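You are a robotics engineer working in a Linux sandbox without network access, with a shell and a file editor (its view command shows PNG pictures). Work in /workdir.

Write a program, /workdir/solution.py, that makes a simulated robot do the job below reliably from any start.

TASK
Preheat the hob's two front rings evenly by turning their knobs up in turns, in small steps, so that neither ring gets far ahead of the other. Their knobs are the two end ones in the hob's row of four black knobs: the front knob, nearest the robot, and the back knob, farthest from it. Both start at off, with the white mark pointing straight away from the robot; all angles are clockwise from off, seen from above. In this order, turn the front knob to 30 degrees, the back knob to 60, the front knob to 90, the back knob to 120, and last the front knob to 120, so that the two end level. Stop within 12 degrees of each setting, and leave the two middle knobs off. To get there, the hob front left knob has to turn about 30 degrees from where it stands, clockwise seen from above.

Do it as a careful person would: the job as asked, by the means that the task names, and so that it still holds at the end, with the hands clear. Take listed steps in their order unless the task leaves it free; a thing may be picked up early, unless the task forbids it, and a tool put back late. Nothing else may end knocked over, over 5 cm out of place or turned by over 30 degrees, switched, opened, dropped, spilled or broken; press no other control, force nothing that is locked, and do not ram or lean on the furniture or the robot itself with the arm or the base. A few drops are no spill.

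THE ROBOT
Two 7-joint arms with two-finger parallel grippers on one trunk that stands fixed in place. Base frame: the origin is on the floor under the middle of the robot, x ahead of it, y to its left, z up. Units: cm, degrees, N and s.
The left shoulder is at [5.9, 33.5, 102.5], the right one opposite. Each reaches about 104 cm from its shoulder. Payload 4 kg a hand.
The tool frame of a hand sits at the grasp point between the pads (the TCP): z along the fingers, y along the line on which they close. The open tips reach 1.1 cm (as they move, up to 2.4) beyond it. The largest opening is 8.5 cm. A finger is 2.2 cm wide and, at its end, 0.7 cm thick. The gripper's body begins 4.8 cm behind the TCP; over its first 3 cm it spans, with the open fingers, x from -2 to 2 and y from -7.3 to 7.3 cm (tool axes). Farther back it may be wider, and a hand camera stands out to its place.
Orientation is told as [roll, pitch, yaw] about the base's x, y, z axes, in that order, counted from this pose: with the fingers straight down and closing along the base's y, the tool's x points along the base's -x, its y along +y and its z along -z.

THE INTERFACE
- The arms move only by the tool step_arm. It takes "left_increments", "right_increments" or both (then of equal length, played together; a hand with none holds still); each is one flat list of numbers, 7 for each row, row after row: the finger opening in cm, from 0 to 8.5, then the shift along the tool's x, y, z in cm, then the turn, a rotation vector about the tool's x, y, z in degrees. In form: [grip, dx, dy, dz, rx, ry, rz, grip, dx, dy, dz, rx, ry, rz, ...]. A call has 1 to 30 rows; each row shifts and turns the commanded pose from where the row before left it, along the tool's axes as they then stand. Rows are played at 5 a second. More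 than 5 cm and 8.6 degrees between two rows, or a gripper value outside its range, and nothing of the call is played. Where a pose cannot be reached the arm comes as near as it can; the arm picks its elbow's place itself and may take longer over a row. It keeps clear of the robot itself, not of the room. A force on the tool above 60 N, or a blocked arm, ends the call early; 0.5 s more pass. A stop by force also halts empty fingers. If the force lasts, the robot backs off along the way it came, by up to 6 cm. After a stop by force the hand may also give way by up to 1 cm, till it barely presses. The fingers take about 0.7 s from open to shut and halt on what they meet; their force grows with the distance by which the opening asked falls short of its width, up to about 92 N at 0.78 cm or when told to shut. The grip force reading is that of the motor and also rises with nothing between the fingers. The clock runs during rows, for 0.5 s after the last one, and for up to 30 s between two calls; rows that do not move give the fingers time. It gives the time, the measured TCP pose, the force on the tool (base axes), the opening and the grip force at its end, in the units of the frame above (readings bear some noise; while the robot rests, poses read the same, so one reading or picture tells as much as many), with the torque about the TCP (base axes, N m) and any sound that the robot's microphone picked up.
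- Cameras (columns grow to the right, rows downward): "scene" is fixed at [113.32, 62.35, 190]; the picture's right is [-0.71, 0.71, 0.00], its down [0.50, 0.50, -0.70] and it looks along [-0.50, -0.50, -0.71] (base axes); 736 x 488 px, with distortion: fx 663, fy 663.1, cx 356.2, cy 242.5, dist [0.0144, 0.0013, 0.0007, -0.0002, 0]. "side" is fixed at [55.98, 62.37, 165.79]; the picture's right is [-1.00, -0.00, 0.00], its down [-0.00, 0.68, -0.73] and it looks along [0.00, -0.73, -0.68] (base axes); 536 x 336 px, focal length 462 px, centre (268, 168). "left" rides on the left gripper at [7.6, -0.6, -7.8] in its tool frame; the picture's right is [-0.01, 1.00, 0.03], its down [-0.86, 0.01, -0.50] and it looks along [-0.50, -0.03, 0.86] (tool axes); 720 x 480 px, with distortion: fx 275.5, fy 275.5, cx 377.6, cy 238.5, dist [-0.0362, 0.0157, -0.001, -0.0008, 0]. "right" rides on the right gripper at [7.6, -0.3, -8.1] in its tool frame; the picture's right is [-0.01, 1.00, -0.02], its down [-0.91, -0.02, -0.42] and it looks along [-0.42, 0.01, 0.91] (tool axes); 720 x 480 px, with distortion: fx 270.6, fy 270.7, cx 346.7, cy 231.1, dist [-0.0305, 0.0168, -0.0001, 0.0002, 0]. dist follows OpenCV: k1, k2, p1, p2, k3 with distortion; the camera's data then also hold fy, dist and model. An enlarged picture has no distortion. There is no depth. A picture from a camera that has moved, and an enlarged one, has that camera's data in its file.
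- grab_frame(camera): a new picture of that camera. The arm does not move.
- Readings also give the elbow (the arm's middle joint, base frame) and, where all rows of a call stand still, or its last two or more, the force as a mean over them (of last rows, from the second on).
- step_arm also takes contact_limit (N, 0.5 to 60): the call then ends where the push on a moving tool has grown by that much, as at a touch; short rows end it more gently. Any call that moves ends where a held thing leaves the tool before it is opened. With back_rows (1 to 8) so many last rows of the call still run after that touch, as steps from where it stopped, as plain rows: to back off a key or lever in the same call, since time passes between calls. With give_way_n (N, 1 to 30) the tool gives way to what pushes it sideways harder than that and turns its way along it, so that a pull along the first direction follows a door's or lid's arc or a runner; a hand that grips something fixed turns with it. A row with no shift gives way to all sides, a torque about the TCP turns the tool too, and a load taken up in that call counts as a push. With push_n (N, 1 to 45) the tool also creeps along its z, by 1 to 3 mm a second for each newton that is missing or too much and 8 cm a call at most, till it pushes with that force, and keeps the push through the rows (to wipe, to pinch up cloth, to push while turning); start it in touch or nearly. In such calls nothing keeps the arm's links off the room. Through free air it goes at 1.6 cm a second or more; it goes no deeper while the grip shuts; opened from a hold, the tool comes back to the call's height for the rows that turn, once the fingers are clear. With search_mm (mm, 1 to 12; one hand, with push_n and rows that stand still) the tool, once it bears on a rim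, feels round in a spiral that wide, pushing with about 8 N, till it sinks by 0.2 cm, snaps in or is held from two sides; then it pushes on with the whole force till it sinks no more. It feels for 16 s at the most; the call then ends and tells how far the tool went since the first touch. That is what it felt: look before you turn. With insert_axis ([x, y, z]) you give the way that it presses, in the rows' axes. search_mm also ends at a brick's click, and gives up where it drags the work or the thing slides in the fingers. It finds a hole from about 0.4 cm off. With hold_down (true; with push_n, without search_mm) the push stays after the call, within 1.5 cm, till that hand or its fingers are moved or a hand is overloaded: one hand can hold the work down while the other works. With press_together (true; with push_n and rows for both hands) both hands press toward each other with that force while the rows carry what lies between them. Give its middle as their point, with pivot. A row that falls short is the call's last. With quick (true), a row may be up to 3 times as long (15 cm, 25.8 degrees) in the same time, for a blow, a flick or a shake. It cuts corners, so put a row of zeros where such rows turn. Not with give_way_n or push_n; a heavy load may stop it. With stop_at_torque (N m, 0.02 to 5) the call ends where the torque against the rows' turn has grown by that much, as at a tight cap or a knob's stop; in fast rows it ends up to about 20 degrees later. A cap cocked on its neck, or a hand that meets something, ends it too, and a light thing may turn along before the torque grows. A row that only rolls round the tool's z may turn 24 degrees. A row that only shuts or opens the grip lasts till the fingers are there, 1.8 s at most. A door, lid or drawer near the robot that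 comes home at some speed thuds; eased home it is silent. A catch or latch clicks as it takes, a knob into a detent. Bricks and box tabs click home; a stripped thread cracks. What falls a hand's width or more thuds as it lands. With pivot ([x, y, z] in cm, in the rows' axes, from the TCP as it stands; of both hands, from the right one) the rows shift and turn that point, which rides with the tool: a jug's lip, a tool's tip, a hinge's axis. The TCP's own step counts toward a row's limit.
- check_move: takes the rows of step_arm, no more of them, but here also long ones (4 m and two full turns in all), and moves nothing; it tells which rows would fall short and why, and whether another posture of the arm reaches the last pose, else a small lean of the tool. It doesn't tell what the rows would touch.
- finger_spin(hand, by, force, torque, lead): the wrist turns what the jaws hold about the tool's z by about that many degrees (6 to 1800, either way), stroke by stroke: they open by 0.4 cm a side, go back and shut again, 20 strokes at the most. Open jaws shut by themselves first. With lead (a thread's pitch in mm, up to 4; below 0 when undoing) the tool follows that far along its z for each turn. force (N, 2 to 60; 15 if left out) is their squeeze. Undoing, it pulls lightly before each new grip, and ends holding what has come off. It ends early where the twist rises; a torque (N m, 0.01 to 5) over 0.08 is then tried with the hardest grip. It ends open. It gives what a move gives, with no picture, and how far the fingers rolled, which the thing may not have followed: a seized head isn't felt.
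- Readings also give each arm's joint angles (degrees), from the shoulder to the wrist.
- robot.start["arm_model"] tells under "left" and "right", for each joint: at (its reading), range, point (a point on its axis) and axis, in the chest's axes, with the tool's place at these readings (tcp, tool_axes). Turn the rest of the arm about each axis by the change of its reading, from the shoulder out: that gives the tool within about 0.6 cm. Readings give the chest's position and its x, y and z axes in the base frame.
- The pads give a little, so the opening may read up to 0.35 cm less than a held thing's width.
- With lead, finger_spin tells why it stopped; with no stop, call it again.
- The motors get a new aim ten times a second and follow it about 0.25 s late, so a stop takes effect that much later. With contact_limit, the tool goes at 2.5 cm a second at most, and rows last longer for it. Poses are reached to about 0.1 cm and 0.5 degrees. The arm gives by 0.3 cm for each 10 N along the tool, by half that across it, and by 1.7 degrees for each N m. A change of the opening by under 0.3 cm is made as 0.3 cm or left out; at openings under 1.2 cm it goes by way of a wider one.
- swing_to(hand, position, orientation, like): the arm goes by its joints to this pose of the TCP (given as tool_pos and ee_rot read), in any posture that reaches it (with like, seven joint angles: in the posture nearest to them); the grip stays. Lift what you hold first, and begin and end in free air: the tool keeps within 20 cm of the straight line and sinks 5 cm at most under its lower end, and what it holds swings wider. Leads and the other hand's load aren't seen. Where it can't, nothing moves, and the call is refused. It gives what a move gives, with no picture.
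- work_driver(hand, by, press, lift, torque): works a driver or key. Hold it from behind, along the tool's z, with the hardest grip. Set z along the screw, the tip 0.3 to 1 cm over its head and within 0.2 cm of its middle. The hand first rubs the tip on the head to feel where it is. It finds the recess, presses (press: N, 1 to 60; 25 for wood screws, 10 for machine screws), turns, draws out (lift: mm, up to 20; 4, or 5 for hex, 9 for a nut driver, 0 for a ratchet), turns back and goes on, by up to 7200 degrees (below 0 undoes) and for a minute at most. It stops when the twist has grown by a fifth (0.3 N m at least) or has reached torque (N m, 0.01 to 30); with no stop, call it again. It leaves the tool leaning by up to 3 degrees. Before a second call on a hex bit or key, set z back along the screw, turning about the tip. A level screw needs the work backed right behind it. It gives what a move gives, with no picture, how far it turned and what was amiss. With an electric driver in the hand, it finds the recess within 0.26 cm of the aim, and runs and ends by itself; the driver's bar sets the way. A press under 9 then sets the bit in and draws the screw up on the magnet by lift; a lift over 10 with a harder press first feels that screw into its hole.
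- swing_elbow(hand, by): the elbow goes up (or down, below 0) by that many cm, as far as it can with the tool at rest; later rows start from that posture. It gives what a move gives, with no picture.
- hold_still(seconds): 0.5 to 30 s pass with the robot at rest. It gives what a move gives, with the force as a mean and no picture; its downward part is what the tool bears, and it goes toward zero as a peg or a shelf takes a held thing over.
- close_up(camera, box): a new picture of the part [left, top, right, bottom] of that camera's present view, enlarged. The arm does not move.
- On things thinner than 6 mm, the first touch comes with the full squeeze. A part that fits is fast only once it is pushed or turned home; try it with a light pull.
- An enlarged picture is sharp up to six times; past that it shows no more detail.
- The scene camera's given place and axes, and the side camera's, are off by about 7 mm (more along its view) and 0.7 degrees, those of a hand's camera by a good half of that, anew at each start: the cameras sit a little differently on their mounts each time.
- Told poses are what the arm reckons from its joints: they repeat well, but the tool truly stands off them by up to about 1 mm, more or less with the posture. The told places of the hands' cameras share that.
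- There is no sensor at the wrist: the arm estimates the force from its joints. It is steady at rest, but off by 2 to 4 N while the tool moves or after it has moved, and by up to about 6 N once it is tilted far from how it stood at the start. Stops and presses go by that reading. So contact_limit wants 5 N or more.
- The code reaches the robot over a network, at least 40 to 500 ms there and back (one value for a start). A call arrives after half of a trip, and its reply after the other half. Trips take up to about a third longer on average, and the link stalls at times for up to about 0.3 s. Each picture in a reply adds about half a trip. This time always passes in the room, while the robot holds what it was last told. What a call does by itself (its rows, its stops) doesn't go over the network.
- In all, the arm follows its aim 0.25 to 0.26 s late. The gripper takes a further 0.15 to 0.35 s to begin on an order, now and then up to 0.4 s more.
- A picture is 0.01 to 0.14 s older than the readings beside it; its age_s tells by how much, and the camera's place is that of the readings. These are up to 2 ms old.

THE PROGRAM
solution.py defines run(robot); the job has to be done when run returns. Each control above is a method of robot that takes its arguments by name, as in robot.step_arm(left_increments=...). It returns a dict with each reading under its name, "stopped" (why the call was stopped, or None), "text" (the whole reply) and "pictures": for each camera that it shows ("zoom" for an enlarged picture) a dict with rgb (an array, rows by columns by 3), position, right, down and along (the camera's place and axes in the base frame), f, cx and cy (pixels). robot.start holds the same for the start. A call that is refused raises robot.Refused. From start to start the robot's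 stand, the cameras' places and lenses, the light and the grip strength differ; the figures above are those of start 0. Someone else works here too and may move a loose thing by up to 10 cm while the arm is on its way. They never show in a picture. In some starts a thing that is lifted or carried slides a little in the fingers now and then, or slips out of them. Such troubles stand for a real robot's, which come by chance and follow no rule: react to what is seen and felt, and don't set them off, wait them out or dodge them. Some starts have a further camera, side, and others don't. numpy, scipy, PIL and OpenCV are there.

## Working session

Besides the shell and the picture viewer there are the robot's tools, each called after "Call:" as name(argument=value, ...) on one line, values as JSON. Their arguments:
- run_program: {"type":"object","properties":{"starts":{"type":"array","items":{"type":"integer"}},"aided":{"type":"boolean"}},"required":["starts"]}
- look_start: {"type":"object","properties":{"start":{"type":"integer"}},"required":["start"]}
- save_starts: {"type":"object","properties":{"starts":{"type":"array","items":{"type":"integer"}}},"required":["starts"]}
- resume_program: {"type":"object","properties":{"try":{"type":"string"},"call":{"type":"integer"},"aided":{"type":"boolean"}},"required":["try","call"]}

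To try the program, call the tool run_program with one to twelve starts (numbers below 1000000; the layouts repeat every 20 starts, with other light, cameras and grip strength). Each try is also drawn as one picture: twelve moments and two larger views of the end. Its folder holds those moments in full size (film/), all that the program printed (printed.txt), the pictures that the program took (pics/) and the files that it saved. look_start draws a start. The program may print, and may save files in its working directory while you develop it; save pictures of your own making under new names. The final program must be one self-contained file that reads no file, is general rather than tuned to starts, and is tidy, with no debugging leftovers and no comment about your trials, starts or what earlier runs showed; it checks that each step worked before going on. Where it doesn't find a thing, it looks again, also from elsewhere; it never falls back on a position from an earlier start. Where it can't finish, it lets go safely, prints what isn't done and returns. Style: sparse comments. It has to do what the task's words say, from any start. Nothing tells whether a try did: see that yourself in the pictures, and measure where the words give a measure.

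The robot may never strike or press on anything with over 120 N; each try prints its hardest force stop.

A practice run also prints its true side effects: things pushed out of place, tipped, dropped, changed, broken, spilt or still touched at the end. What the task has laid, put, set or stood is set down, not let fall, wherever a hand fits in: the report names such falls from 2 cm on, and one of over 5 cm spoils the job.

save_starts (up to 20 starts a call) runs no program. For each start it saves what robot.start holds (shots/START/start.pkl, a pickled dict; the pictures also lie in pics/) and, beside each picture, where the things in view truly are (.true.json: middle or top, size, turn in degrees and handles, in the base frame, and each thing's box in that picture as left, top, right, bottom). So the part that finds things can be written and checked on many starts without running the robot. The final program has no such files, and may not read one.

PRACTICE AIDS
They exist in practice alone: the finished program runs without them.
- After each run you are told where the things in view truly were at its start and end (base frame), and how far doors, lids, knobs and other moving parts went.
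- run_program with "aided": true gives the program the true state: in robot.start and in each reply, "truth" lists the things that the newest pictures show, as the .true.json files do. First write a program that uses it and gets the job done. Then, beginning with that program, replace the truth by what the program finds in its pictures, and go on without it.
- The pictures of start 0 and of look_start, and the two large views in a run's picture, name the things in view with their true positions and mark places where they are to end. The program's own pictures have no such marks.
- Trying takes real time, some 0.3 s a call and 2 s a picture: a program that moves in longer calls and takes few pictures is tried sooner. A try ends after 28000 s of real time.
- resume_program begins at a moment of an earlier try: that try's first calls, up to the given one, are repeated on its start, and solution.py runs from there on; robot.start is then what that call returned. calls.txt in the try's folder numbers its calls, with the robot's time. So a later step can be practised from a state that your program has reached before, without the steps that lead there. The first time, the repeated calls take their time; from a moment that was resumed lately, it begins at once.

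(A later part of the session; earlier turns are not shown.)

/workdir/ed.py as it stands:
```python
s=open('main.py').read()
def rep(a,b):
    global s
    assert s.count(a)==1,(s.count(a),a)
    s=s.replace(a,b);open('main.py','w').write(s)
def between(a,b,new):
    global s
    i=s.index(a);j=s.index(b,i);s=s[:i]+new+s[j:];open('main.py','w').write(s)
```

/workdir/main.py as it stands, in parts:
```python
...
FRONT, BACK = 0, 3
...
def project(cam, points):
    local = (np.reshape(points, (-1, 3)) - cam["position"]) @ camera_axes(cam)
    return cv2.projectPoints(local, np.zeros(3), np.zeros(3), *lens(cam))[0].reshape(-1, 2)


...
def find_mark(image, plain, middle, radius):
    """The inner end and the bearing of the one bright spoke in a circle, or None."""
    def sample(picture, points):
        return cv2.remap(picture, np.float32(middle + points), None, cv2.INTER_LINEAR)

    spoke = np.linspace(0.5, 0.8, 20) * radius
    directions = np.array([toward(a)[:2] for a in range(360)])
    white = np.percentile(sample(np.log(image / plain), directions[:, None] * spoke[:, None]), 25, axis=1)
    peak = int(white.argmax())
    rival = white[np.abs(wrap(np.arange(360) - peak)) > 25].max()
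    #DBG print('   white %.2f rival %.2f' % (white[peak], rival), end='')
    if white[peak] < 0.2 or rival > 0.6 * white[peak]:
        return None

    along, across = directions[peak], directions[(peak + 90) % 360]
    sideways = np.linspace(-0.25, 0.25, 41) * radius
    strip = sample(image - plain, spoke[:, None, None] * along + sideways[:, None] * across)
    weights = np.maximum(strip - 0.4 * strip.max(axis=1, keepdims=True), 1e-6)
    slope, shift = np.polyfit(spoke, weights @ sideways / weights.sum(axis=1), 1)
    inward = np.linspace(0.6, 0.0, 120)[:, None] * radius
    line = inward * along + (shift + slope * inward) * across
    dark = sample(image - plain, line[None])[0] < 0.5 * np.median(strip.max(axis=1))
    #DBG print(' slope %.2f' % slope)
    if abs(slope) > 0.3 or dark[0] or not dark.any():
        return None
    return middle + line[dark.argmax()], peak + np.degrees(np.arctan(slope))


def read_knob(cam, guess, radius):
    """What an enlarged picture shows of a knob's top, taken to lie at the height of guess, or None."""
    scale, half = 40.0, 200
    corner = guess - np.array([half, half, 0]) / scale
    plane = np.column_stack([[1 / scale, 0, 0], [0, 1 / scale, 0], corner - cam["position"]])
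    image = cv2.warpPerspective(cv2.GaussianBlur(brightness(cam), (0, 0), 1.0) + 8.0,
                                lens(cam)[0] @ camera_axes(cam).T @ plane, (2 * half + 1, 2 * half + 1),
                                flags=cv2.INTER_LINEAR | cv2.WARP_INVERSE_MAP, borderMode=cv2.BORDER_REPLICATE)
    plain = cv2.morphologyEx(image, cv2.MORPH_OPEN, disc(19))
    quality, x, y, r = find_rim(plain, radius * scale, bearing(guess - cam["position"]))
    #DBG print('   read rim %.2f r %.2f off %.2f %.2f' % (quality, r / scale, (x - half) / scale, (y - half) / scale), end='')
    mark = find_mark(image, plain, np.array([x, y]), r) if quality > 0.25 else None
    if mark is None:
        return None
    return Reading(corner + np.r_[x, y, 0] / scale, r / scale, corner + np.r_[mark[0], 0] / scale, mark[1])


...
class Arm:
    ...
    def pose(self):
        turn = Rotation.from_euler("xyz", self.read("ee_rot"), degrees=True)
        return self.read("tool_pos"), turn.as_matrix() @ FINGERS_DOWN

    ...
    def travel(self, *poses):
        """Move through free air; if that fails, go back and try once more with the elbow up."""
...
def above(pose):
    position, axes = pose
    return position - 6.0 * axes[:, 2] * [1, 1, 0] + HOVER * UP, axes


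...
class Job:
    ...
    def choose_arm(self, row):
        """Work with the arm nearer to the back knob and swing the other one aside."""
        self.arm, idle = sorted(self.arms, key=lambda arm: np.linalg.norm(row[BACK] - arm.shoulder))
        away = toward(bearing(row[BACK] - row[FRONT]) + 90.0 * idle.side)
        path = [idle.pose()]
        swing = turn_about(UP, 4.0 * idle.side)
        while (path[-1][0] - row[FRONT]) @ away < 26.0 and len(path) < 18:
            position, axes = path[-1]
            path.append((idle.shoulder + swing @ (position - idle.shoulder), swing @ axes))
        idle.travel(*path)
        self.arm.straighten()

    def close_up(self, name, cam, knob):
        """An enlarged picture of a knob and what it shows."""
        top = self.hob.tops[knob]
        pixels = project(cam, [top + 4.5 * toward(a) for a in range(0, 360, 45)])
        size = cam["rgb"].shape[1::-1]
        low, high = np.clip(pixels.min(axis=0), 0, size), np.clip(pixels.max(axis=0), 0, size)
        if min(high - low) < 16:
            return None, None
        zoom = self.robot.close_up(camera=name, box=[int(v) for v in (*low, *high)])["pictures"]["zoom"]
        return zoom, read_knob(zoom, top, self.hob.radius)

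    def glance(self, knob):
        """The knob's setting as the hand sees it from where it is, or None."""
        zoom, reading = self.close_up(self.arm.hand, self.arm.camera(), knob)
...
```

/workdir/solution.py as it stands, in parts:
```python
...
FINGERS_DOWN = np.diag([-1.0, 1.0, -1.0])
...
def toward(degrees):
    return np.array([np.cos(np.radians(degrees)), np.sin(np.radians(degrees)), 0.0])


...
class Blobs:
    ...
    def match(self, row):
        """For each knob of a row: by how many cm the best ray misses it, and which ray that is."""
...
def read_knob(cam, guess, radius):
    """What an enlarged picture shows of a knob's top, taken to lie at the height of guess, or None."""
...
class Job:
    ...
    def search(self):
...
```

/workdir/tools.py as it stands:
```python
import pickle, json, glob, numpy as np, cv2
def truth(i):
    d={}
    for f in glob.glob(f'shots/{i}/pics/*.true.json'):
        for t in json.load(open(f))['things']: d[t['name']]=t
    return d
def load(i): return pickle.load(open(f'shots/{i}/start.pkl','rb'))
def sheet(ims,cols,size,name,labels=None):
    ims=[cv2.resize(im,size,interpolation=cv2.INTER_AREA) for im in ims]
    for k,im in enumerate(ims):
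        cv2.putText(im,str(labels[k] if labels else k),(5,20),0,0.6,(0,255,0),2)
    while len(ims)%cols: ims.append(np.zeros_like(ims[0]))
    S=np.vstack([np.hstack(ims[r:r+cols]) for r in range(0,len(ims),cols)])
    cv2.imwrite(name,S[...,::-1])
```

```bash
cd /workdir; python3 - <<'E'
from ed import *
rep('''        path = [idle.pose()]
''','''        room = np.clip((idle.shoulder - row[FRONT]) @ away - 5.0, 26.0, 40.0)
        path = [idle.pose()]
''')
rep('@ away < 26.0 and','@ away < room and')
rep('and swing the other one aside."""','; swing the other out to about its own shoulder."""')
rep('back knob ; swing','back knob; swing')
rep('white[peak] < 0.2 or','white[peak] < 0.3 or')
rep('abs(slope) > 0.3 or','abs(slope) > 0.45 or')
rep('quality > 0.25','quality > 0.3')
rep('''        zoom = self.robot.close_up(camera=name, box=[int(v) for v in (*low, *high)])["pictures"]["zoom"]
''','''        try:
            zoom = self.robot.close_up(camera=name, box=[int(v) for v in (*low, *high)])["pictures"]["zoom"]
        except self.robot.Refused:
            return None, None
''')
E
cat > hook1.txt <<'E'
G=globals();n={'row':0,'read':0,'stroke':0}
fr,rk,st,mv,ai=G['find_row'],G['read_knob'],Job.stroke,Arm.move,Arm.__init__
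far=robot.start['pictures']['scene']['position'][2]<160
def find_row2(v):
    n['row']+=1;r=fr(v);hands=fr([x for x in v if x.origin[2]<140]);print('find_row',n['row'],len(v),None if r is None else r[0].round(1),'hands only',None if hands is None else hands[0].round(1))
    return None if n['row']<4 else r
def read2(*a):
    n['read']+=1
    return None if n['read'] in (1,3,6,7,11,15,16,17) else rk(*a)
def stroke2(self,poses,sq):
    n['stroke']+=1
    if n['stroke']==1: sq=-0.62
    if n['stroke']==3: poses=[(p+3.0*R[:,1],R) for p,R in poses];self.arm.travel(above(poses[0]))
    w=st(self,poses,sq);print('stroke',n['stroke'],len(poses),sq,w);return w
def init2(self,*a):
    ai(self,*a);self.span-=3.5
def move2(self,poses,*a,**k):
    if 'stop_at_torque' in k:
        h=len(poses)//2
        for part in (poses[:h],poses[h:]):
            ok=mv(self,part,*a,**k);p,R=self.pose()
            if R[2,2]>-0.9:
                for c in ('scene','side'):
                    cam=robot.start['pictures'][c];u,v=project(cam,p+R@[-4,0,-4])[0];s=11*cam['f']/np.linalg.norm(p-cam['position'])
                    robot.close_up(camera=c,box=[int(max(0,u-s)),int(max(0,v-s*.66)),int(u+s),int(min(cam['rgb'].shape[0],v+s*.66))])
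        return ok
    return mv(self,poses,*a,**k)
if far:
    G['find_row'],G['read_knob'],Job.stroke,Arm.__init__=find_row2,read2,stroke2,init2
    robot.start['pictures'].pop('side',None)
else: Arm.move=move2
E
python3 mk.py dbg hook1.txt; python3 -c "import solution"
```

```text
(no output)
```

Call:
run_program(starts=[17,7])

```text
start 17: the program ran to its end; ended at 194 s after 129 calls; force stops 0; side effects: none; picture: runs/010_start17/film.png
truly, at the start (base frame, cm): hob front left knob middle [57.4, -1.6, 92.0], turned to 180.0 degrees (shut 180.0, open 0.0); hob front right knob middle [89.9, 1.4, 92.0], turned to 180.0 degrees (shut 180.0, open 0.0); hob back left knob middle [68.2, -0.6, 92.0], turned to 180.0 degrees (shut 180.0, open 0.0)
truly, at the end (base frame, cm): hob front left knob middle [57.4, -1.6, 92.0], turned to 59.7 degrees (shut 180.0, open 0.0); hob front right knob middle [89.9, 1.4, 92.0], turned to 60.7 degrees (shut 180.0, open 0.0); hob back left knob middle [68.2, -0.6, 92.0], turned to 180.0 degrees (shut 180.0, open 0.0); hob back right knob middle [79.1, 0.4, 92.0], turned to 180.0 degrees (shut 180.0, open 0.0)
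truly, parts that move: hob front left knob turns from 180 (shut) to 0 (open) degrees: 180 at the start, 59.6 to 180 on the way, 59.7 at the end; hob front right knob turns from 180 (shut) to 0 (open) degrees: 180 at the start, 60.7 to 180 on the way, 60.7 at the end; hob back left knob turns from 180 (shut) to 0 (open) degrees: 180 at the start, 180 to 180 on the way, 180 at the end; hob back right knob turns from 180 (shut) to 0 (open) degrees: 180 at the start, 180 to 180 on the way, 180 at the end
find_row 1 3 [58.6 -1.7 91.2] hands only None
find_row 2 5 [58.1 -1.5 91.3] hands only [57.1 -1.4 92.4]
find_row 3 7 [57.9 -1.4 91.5] hands only [57.3 -1.4 92.4]
find_row 4 9 [57.9 -1.4 91.5] hands only [57.3 -1.4 92.4]
find_row 5 10 [57.8 -1.4 91.6] hands only [57.4 -1.4 92.3]
stroke 1 9 -0.62 True
stroke 2 9 0.7 True
front knob set to 30: its mark reads 29.5 degrees
stroke 3 9 0.4 False
stroke 4 9 0.7 True
stroke 5 9 0.7 True
back knob set to 60: its mark reads 60.4 degrees
stroke 6 17 0.4 True
front knob set to 90: its mark reads 89.9 degrees
stroke 7 9 0.4 True
stroke 8 9 0.4 True
back knob set to 120: its mark reads 120.0 degrees
stroke 9 9 0.4 True
front knob set to 120: its mark reads 120.3 degrees

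start 7: the program ran to its end; ended at 125 s after 81 calls; force stops 0; side effects: none; picture: runs/010_start7/film.png
truly, at the start (base frame, cm): hob front left knob middle [50.2, -3.4, 102.2], turned to 180.0 degrees (shut 180.0, open 0.0); hob front right knob middle [85.7, -2.0, 102.2], turned to 180.0 degrees (shut 180.0, open 0.0); hob back left knob middle [62.0, -2.9, 102.2], turned to 180.0 degrees (shut 180.0, open 0.0); hob back right knob middle [73.8, -2.5, 102.2], turned to 180.0 degrees (shut 180.0, open 0.0)
truly, at the end (base frame, cm): hob front left knob middle [50.2, -3.4, 102.2], turned to 59.6 degrees (shut 180.0, open 0.0); hob front right knob middle [85.7, -2.0, 102.2], turned to 59.8 degrees (shut 180.0, open 0.0); hob back left knob middle [62.0, -2.9, 102.2], turned to 180.0 degrees (shut 180.0, open 0.0); hob back right knob middle [73.8, -2.5, 102.2], turned to 180.0 degrees (shut 180.0, open 0.0)
truly, parts that move: hob front left knob turns from 180 (shut) to 0 (open) degrees: 180 at the start, 59.6 to 180 on the way, 59.6 at the end; hob front right knob turns from 180 (shut) to 0 (open) degrees: 180 at the start, 59.7 to 180 on the way, 59.8 at the end; hob back left knob turns from 180 (shut) to 0 (open) degrees: 180 at the start, 180 to 180 on the way, 180 at the end; hob back right knob turns from 180 (shut) to 0 (open) degrees: 180 at the start, 180 to 180 on the way, 180 at the end
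front knob set to 30: its mark reads 29.1 degrees
back knob set to 60: its mark reads 59.5 degrees
front knob set to 90: its mark reads 90.2 degrees
back knob set to 120: its mark reads 120.1 degrees
front knob set to 120: its mark reads 120.0 degrees
```

```bash
cd /workdir; python3 summ.py 010; grep -B1 -A3 stopped runs/010_start17/log.txt | cut -c1-330; ls runs/010_start7/pics/*zoom.png | xargs -n1 basename | tr '\n' ' '
```

```text
7 Fmax 6 Tz 0.43 elbow off 33 z+22 hand off 20 err [0.11, 0.07, 0.12, 0.07, 0.07] reads 18 fits 16 rim 0.69 white 1.27 rival 0.06 slope 0.17 worst 0.05 tilt 52.0 parts 1.0 stops 0
17 Fmax 9 Tz 0.61 elbow off 27 z+31 hand off 27 err [0.1, 0.02, 0.05, 0.21, 0.01] reads 25 fits 23 rim 0.67 white 1.27 rival 0.03 slope 0.24 worst 0.04 tilt 56.0 parts 2.0 stops 0
009_zoom.png 011_zoom.png 014_zoom.png 016_zoom.png 019_zoom.png 021_zoom.png 024_zoom.png 034_zoom.png 037_zoom.png 044_zoom.png 045_zoom.png 047_zoom.png 048_zoom.png 052_zoom.png 055_zoom.png 065_zoom.png 069_zoom.png 075_zoom.png 076_zoom.png 079_zoom.png 080_zoom.png 083_zoom.png 086_zoom.png 096_zoom.png 099_zoom.png 100_zoom.png 
```

```bash
cd /workdir; grep -B5 "^stroke 3" runs/010_start17/log.txt | cut -c1-330; python3 -c "
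from tools import *
n=['044','045','047','048']
sheet([(255*(cv2.imread(f'runs/010_start7/pics/{k}_zoom.png')[...,::-1]/255.)**0.7).astype(np.uint8) for k in n],2,(700,460),'v/z.png',n)"
```

```text
  l 5 85.4   [84.44, 2.06, 101.01] [0.0, 51.8, 174.1] [0.3, 1.4, -2.8] [-0.16, -0.61, -0.24] 8.52 0.1 [34.0, 48.7, 14.5, 60.7, 18.4, 23.8, -37.0] [32.61, 15.71, 130.11] 
  l 2 86.4   [84.27, -1.07, 101.12] [0.1, 51.8, 174.8] [1.1, 2.7, -2.3] [-0.25, -0.28, -0.61] 8.47 0.1 [37.2, 51.0, 16.4, 56.2, 18.3, 27.5, -39.8] [32.5, 13.6, 128.82] 
  l 9 90.5   [88.78, -1.46, 95.17] [-0.9, 52.9, 173.9] [-4.9, 2.9, 6.4] [0.24, -0.37, 0.16] 6.12 3.0 [34.7, 60.7, 16.6, 47.5, 17.7, 25.4, -39.9] [36.6, 12.5, 122.91] 
  l 3 91.7   [88.82, -1.4, 95.15] [-1.0, 53.0, 173.8] [-4.7, 3.2, 6.5] [0.24, -0.37, 0.16] 6.12 4.0 [34.7, 60.7, 16.7, 47.5, 17.7, 25.4, -40.0] [36.6, 12.5, 122.91] 
  l 3 93.1   [84.23, -1.01, 101.07] [-0.7, 52.3, 173.6] [2.0, 1.1, -2.5] [-0.04, -0.38, -0.36] 8.52 0.1 [37.4, 50.7, 16.9, 57.2, 18.2, 26.3, -39.2] [32.31, 13.62, 129.01] 
stroke 3 9 0.4 False
```

View /workdir/v/z.png

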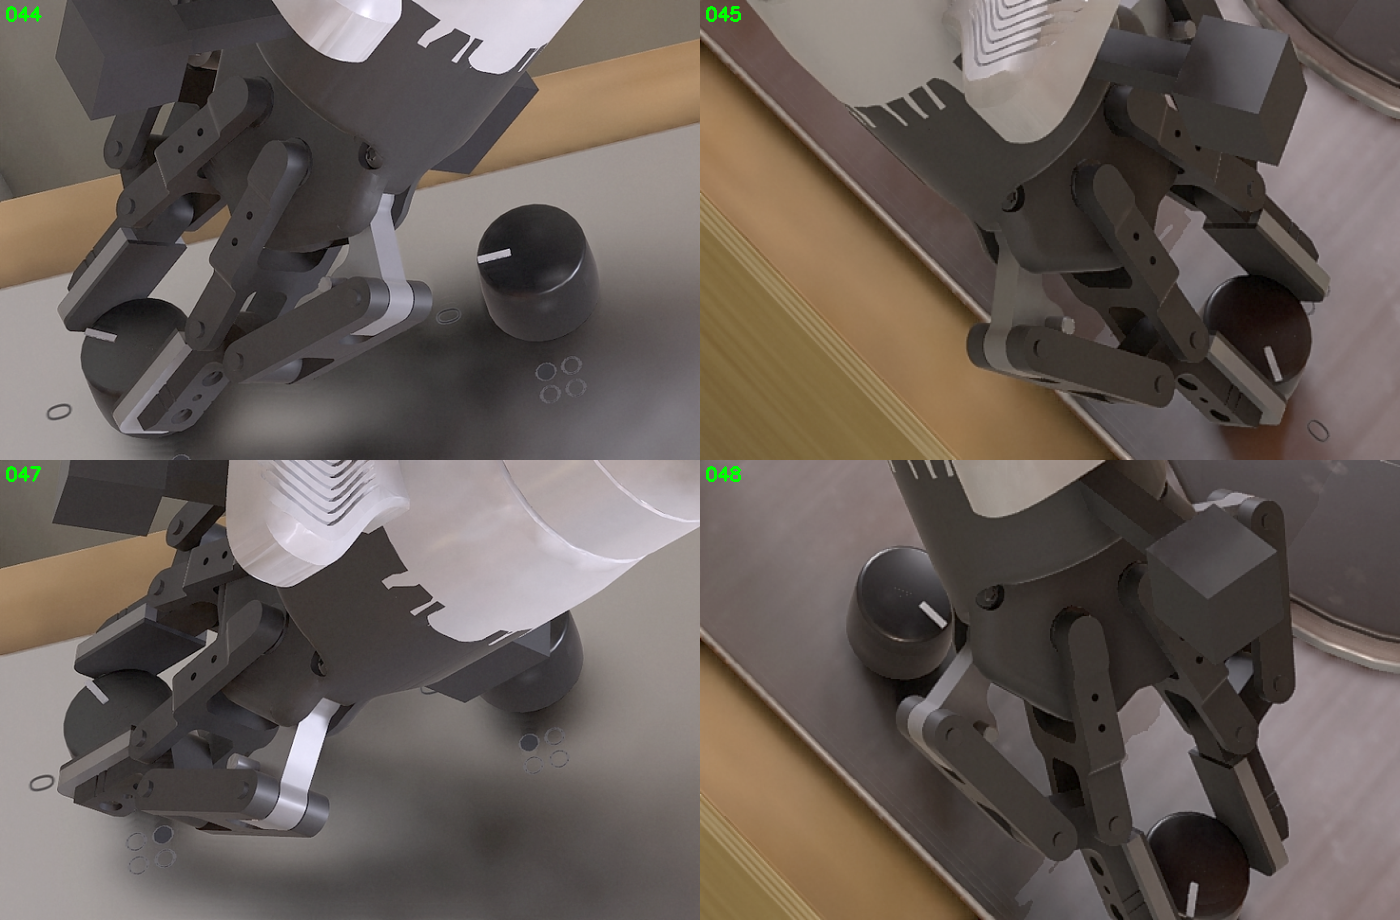

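```bash
cd /workdir; python3 mk.py final; cat > box2.py <<'E'
from tools import *
from solution import *
import re,ast,itertools
L=[l for l in open('runs/010_start7/log.txt') if re.match(r'  r \d',l)]
P=[]
for l in L:
    m=[ast.literal_eval(x) for x in re.findall(r'\[[-\d., ]+\]',l)];w=float(re.search(r'\] ([\d.]+) [\d.]+ \[',l)[1])
    if w<4 and m[0][0]>70: P.append(m[:2])
print(P[:3])
top=np.array([73.8,-2.5,103.7]);ims=[]
def cam(k):
    c={a:np.array(b) if isinstance(b,list) else b for a,b in json.load(open(f'runs/010_start7/pics/{k}_zoom.json')).items()};c['rgb']=cv2.imread(f'runs/010_start7/pics/{k}_zoom.png')[...,::-1];return c
r=read_knob(cam('044'),top,1.65);shift=r.mark_start-(top+0.61*toward(2.3));print(shift)
for k,(p,e) in zip(('044','047'),P[1:3]):
    c=cam(k);R=Rotation.from_euler('xyz',e,degrees=True).as_matrix()@FINGERS_DOWN
    im=np.ascontiguousarray((255*(c['rgb']/255.)**0.6).astype(np.uint8))
    f=lambda q:tuple(project(c,p+R@np.array(q)+shift)[0].astype(int).tolist())
    for a,b in itertools.combinations(itertools.product((-3.5,-5.8),(-1.8,1.8),(-8,-12)),2):
        if sum(i!=j for i,j in zip(a,b))==1: cv2.line(im,f(a),f(b),(0,255,0),1)
    print('corner over top',(p+R@[-5.8,0,-8])[2]-top[2]);ims.append(im)
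sheet(ims,2,(736,488),'v/z.png')
E
python3 box2.py
```

```text
[[[85.12, -2.56, 104.28], [-0.1, 50.2, -128.7]], [[84.87, -2.23, 104.29], [-0.2, 50.3, -159.2]], [[84.85, -1.82, 104.33], [-0.5, 50.0, 171.0]]]
[0.55916714 0.03751811 0.        ]
corner over top 1.2375939881157052
corner over top 1.3290473043417137
```

View /workdir/v/z.png

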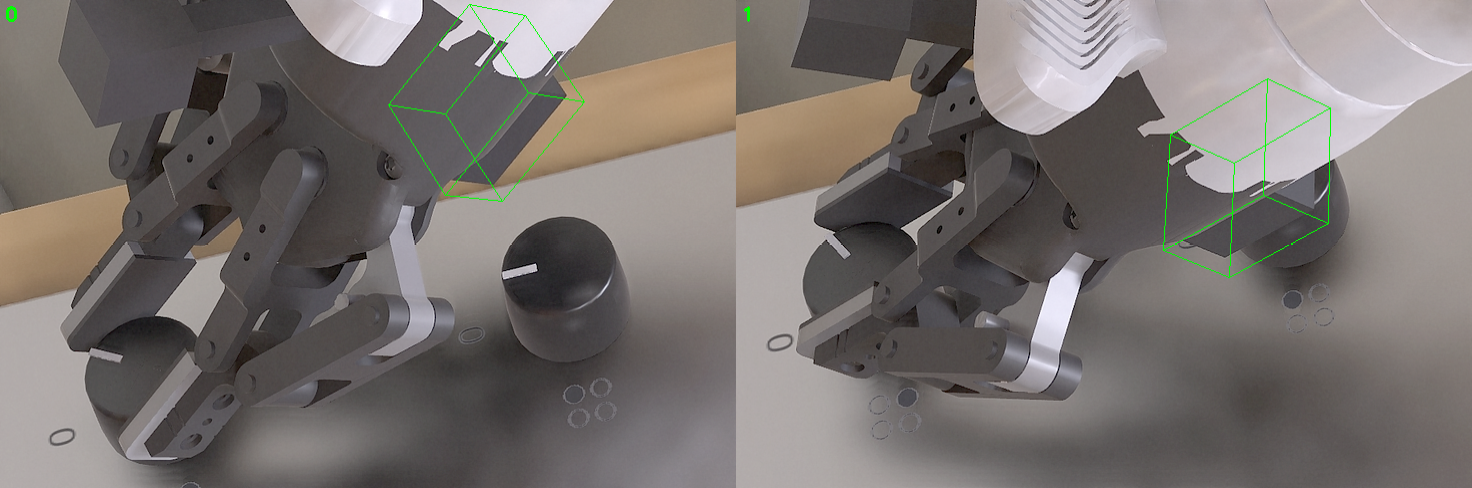

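```bash
cd /workdir; sed -n '/^# The job/,$p' solution.py; grep -n "DBG\|Spy\|open(" solution.py; awk 'length>120' solution.py; wc -l solution.py
```

```text
# The job

class Job:
    def __init__(self, robot):
        self.robot = robot
        self.arms = [Arm(robot, "left"), Arm(robot, "right")]
        self.views = [Blobs(cam) for cam in robot.start["pictures"].values()]
        self.arm = self.hob = None

    def add_view(self, camera):
        view = Blobs(self.robot.grab_frame(camera=camera)["pictures"][camera])
        self.views = [v for v in self.views if np.linalg.norm(v.origin - view.origin) > 2.0] + [view]

    def search(self):
        for arm in self.arms:
            arm.raise_elbow()
        row = find_row(self.views)
        for ahead, apart, rise in ((0, 0, 6), (9, 0, 0), (-9, 5, 2)):
            if row is not None:
                break
            for arm in self.arms:
                position, axes = arm.pose()
                unwind = turn_about(UP, -35.0 * np.sign(arm.winding()))
                arm.travel((position + [ahead, apart * arm.side, rise], unwind @ axes))
            for camera in self.robot.start["pictures"]:
                self.add_view(camera)
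            row = find_row(self.views)
        if row is None:
            raise Trouble("the row of knobs was not found")
        return row

    def choose_arm(self, row):
        """Work with the arm nearer to the back knob; swing the other out to about its own shoulder."""
        self.arm, idle = sorted(self.arms, key=lambda arm: np.linalg.norm(row[BACK] - arm.shoulder))
        away = toward(bearing(row[BACK] - row[FRONT]) + 90.0 * idle.side)
        room = np.clip((idle.shoulder - row[FRONT]) @ away - 5.0, 26.0, 40.0)
        path = [idle.pose()]
        swing = turn_about(UP, 4.0 * idle.side)
        while (path[-1][0] - row[FRONT]) @ away < room and len(path) < 18:
            position, axes = path[-1]
            path.append((idle.shoulder + swing @ (position - idle.shoulder), swing @ axes))
        idle.travel(*path)
        self.arm.straighten()

    def close_up(self, name, cam, knob):
        """An enlarged picture of a knob and what it shows."""
        top = self.hob.tops[knob]
        pixels = project(cam, [top + 4.5 * toward(a) for a in range(0, 360, 45)])
        size = cam["rgb"].shape[1::-1]
        low, high = np.clip(pixels.min(axis=0), 0, size), np.clip(pixels.max(axis=0), 0, size)
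        if min(high - low) < 16:
            return None, None
        try:
            zoom = self.robot.close_up(camera=name, box=[int(v) for v in (*low, *high)])["pictures"]["zoom"]
        except self.robot.Refused:
            return None, None
        return zoom, read_knob(zoom, top, self.hob.radius)

    def glance(self, knob):
        """The knob's setting as the hand sees it from where it is, or None."""
        zoom, reading = self.close_up(self.arm.hand, self.arm.camera(), knob)
        if reading and self.hob.add(knob, zoom, reading):
            return self.hob.setting(reading)
        return None

    def look(self, knob):
        """The knob's setting, seen from other places if need be."""
        setting = self.glance(knob)
        for angle, back in ((1, 2.0), (40, 4.0), (-40, 4.0)):
            if setting is not None:
                break
            position, axes = above(plan_stroke(self.arm, self.hob, knob, angle)[0])
            self.arm.travel((position - back * toward(bearing(position - self.arm.shoulder)) + 2.0 * UP, axes))
            setting = self.glance(knob)
        if setting is None:
            raise Trouble(f"the {NAMES[knob]} knob's mark was not seen")
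        return setting

    def survey(self, row):
        """Measure both end knobs from several sides, bringing the hand's camera round to the far side."""
        arm = self.arm
        outward = bearing(row[FRONT] - arm.shoulder)
        wound = np.clip(arm.winding(), -150.0, 150.0)
        level = [attitude(outward + part * wound, 0) for part in (1.0, 0.5, 0.0)]

        arm.travel(arm.pointing_at(row[FRONT] - 4.0 * toward(outward), 15.0, level[0]))
        self.add_view(arm.hand)
        closer = find_row(self.views)
        self.hob = Hob(row if closer is None else closer)
        self.glance(FRONT)
        for axes in level:
            arm.travel(arm.pointing_at(self.hob.tops[FRONT], 8.0, axes))
            self.glance(FRONT)
        for aside in (40, -40, 20, -20):
            if len(self.hob.sightings) < 3:
                arm.travel(arm.pointing_at(self.hob.tops[FRONT], 10.0, attitude(outward + aside, 0)))
                self.glance(FRONT)
        if len(self.hob.sightings) < 3:
            raise Trouble("the front knob could not be measured")

        arm.straighten()
        for angle in (40, -40):
            arm.travel(above(plan_stroke(arm, self.hob, BACK, angle, least_tilt=30)[0]))
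            self.look(BACK)

    def stroke(self, poses, squeeze):
        """Take the knob, carry it through the poses, let go and rise. False if anything was amiss."""
        arm, width = self.arm, 2.0 * self.hob.radius
        loose, tight = min(width + 3.0, OPEN), width - squeeze
        worked = (arm.move(poses[:1], loose, step=1.0, contact_limit=15)
                  and arm.is_at(poses[0])
                  and arm.grip(tight)
                  and abs(arm.read("gripper_width") - width) < 0.7
                  and arm.move(poses[1:], tight, contact_limit=35, stop_at_torque=1.2))
        arm.grip(loose)
        if arm.read("gripper_width") < width + 1.0 and not arm.grip(OPEN):
            raise Trouble("the fingers did not open")
        arm.travel(above(arm.pose()))
        return worked

    def set_knob(self, knob, setting, target):
        squeeze, mishaps = 0.4, 0
        for _ in range(10):
            self.arm.travel(above(plan_stroke(self.arm, self.hob, knob, target - setting)[0]))
            before = self.look(knob)
            poses = plan_stroke(self.arm, self.hob, knob, target - before)
            self.arm.travel(above(poses[0]))
            worked = self.stroke(poses, squeeze)
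            setting = self.look(knob)
            if abs(target - setting) <= CLOSE_ENOUGH:
                break
            planned = wrap(bearing(poses[0][1][:, 1]) - bearing(poses[-1][1][:, 1]))
            if not worked or abs(setting - before - planned) > CLOSE_ENOUGH:
                squeeze, mishaps = 0.7, mishaps + 1
            if mishaps > 3:
                break
        if abs(target - setting) > TOLERANCE - 3.0:
            raise Trouble(f"the {NAMES[knob]} knob stays at {setting:.0f} degrees")
        if knob == FRONT:
            self.arm.straighten()
        return setting

    def withdraw(self):
        top = self.hob.tops[FRONT]
        outward = bearing(top - self.arm.shoulder)
        self.arm.travel(self.arm.pointing_at(top - 6.0 * toward(outward), 17.0, attitude(outward, 0)))

    def let_go(self):
        if self.hob and self.arm.pose()[0][2] < self.hob.tops[FRONT, 2] + HOVER - 2.0:
            self.arm.grip(OPEN)
            self.arm.move([above(self.arm.pose())], contact_limit=20)

    def check_middle_knobs(self):
        for knob in (1, 2):
            _, reading = self.close_up("scene", self.robot.start["pictures"]["scene"], knob)
            if reading is None:
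                print(f"the {NAMES[knob]} knob could not be checked")
            elif abs(self.hob.setting(reading)) > TOLERANCE:
                print(f"the {NAMES[knob]} knob is not at off")


def run(robot):
    job = Job(robot)
    remaining = list(STEPS)
    settings = {FRONT: 0.0, BACK: 0.0}
    try:
        row = job.search()
        job.choose_arm(row)
        job.survey(row)
        for knob, target in STEPS:
            settings[knob] = job.set_knob(knob, settings[knob], target)
            print(f"{NAMES[knob]} knob set to {target}: its mark reads {settings[knob]:.1f} degrees")
            remaining.pop(0)
        job.withdraw()
        job.check_middle_knobs()
    except (Trouble, robot.Refused) as trouble:
        print(f"stopped: {trouble}")
        for knob, target in remaining:
            print(f"not done: {NAMES[knob]} knob to {target} degrees")
        try:
            job.let_go()
        except robot.Refused as refusal:
            print(f"the hand could not be withdrawn: {refusal}")
608 solution.py
```

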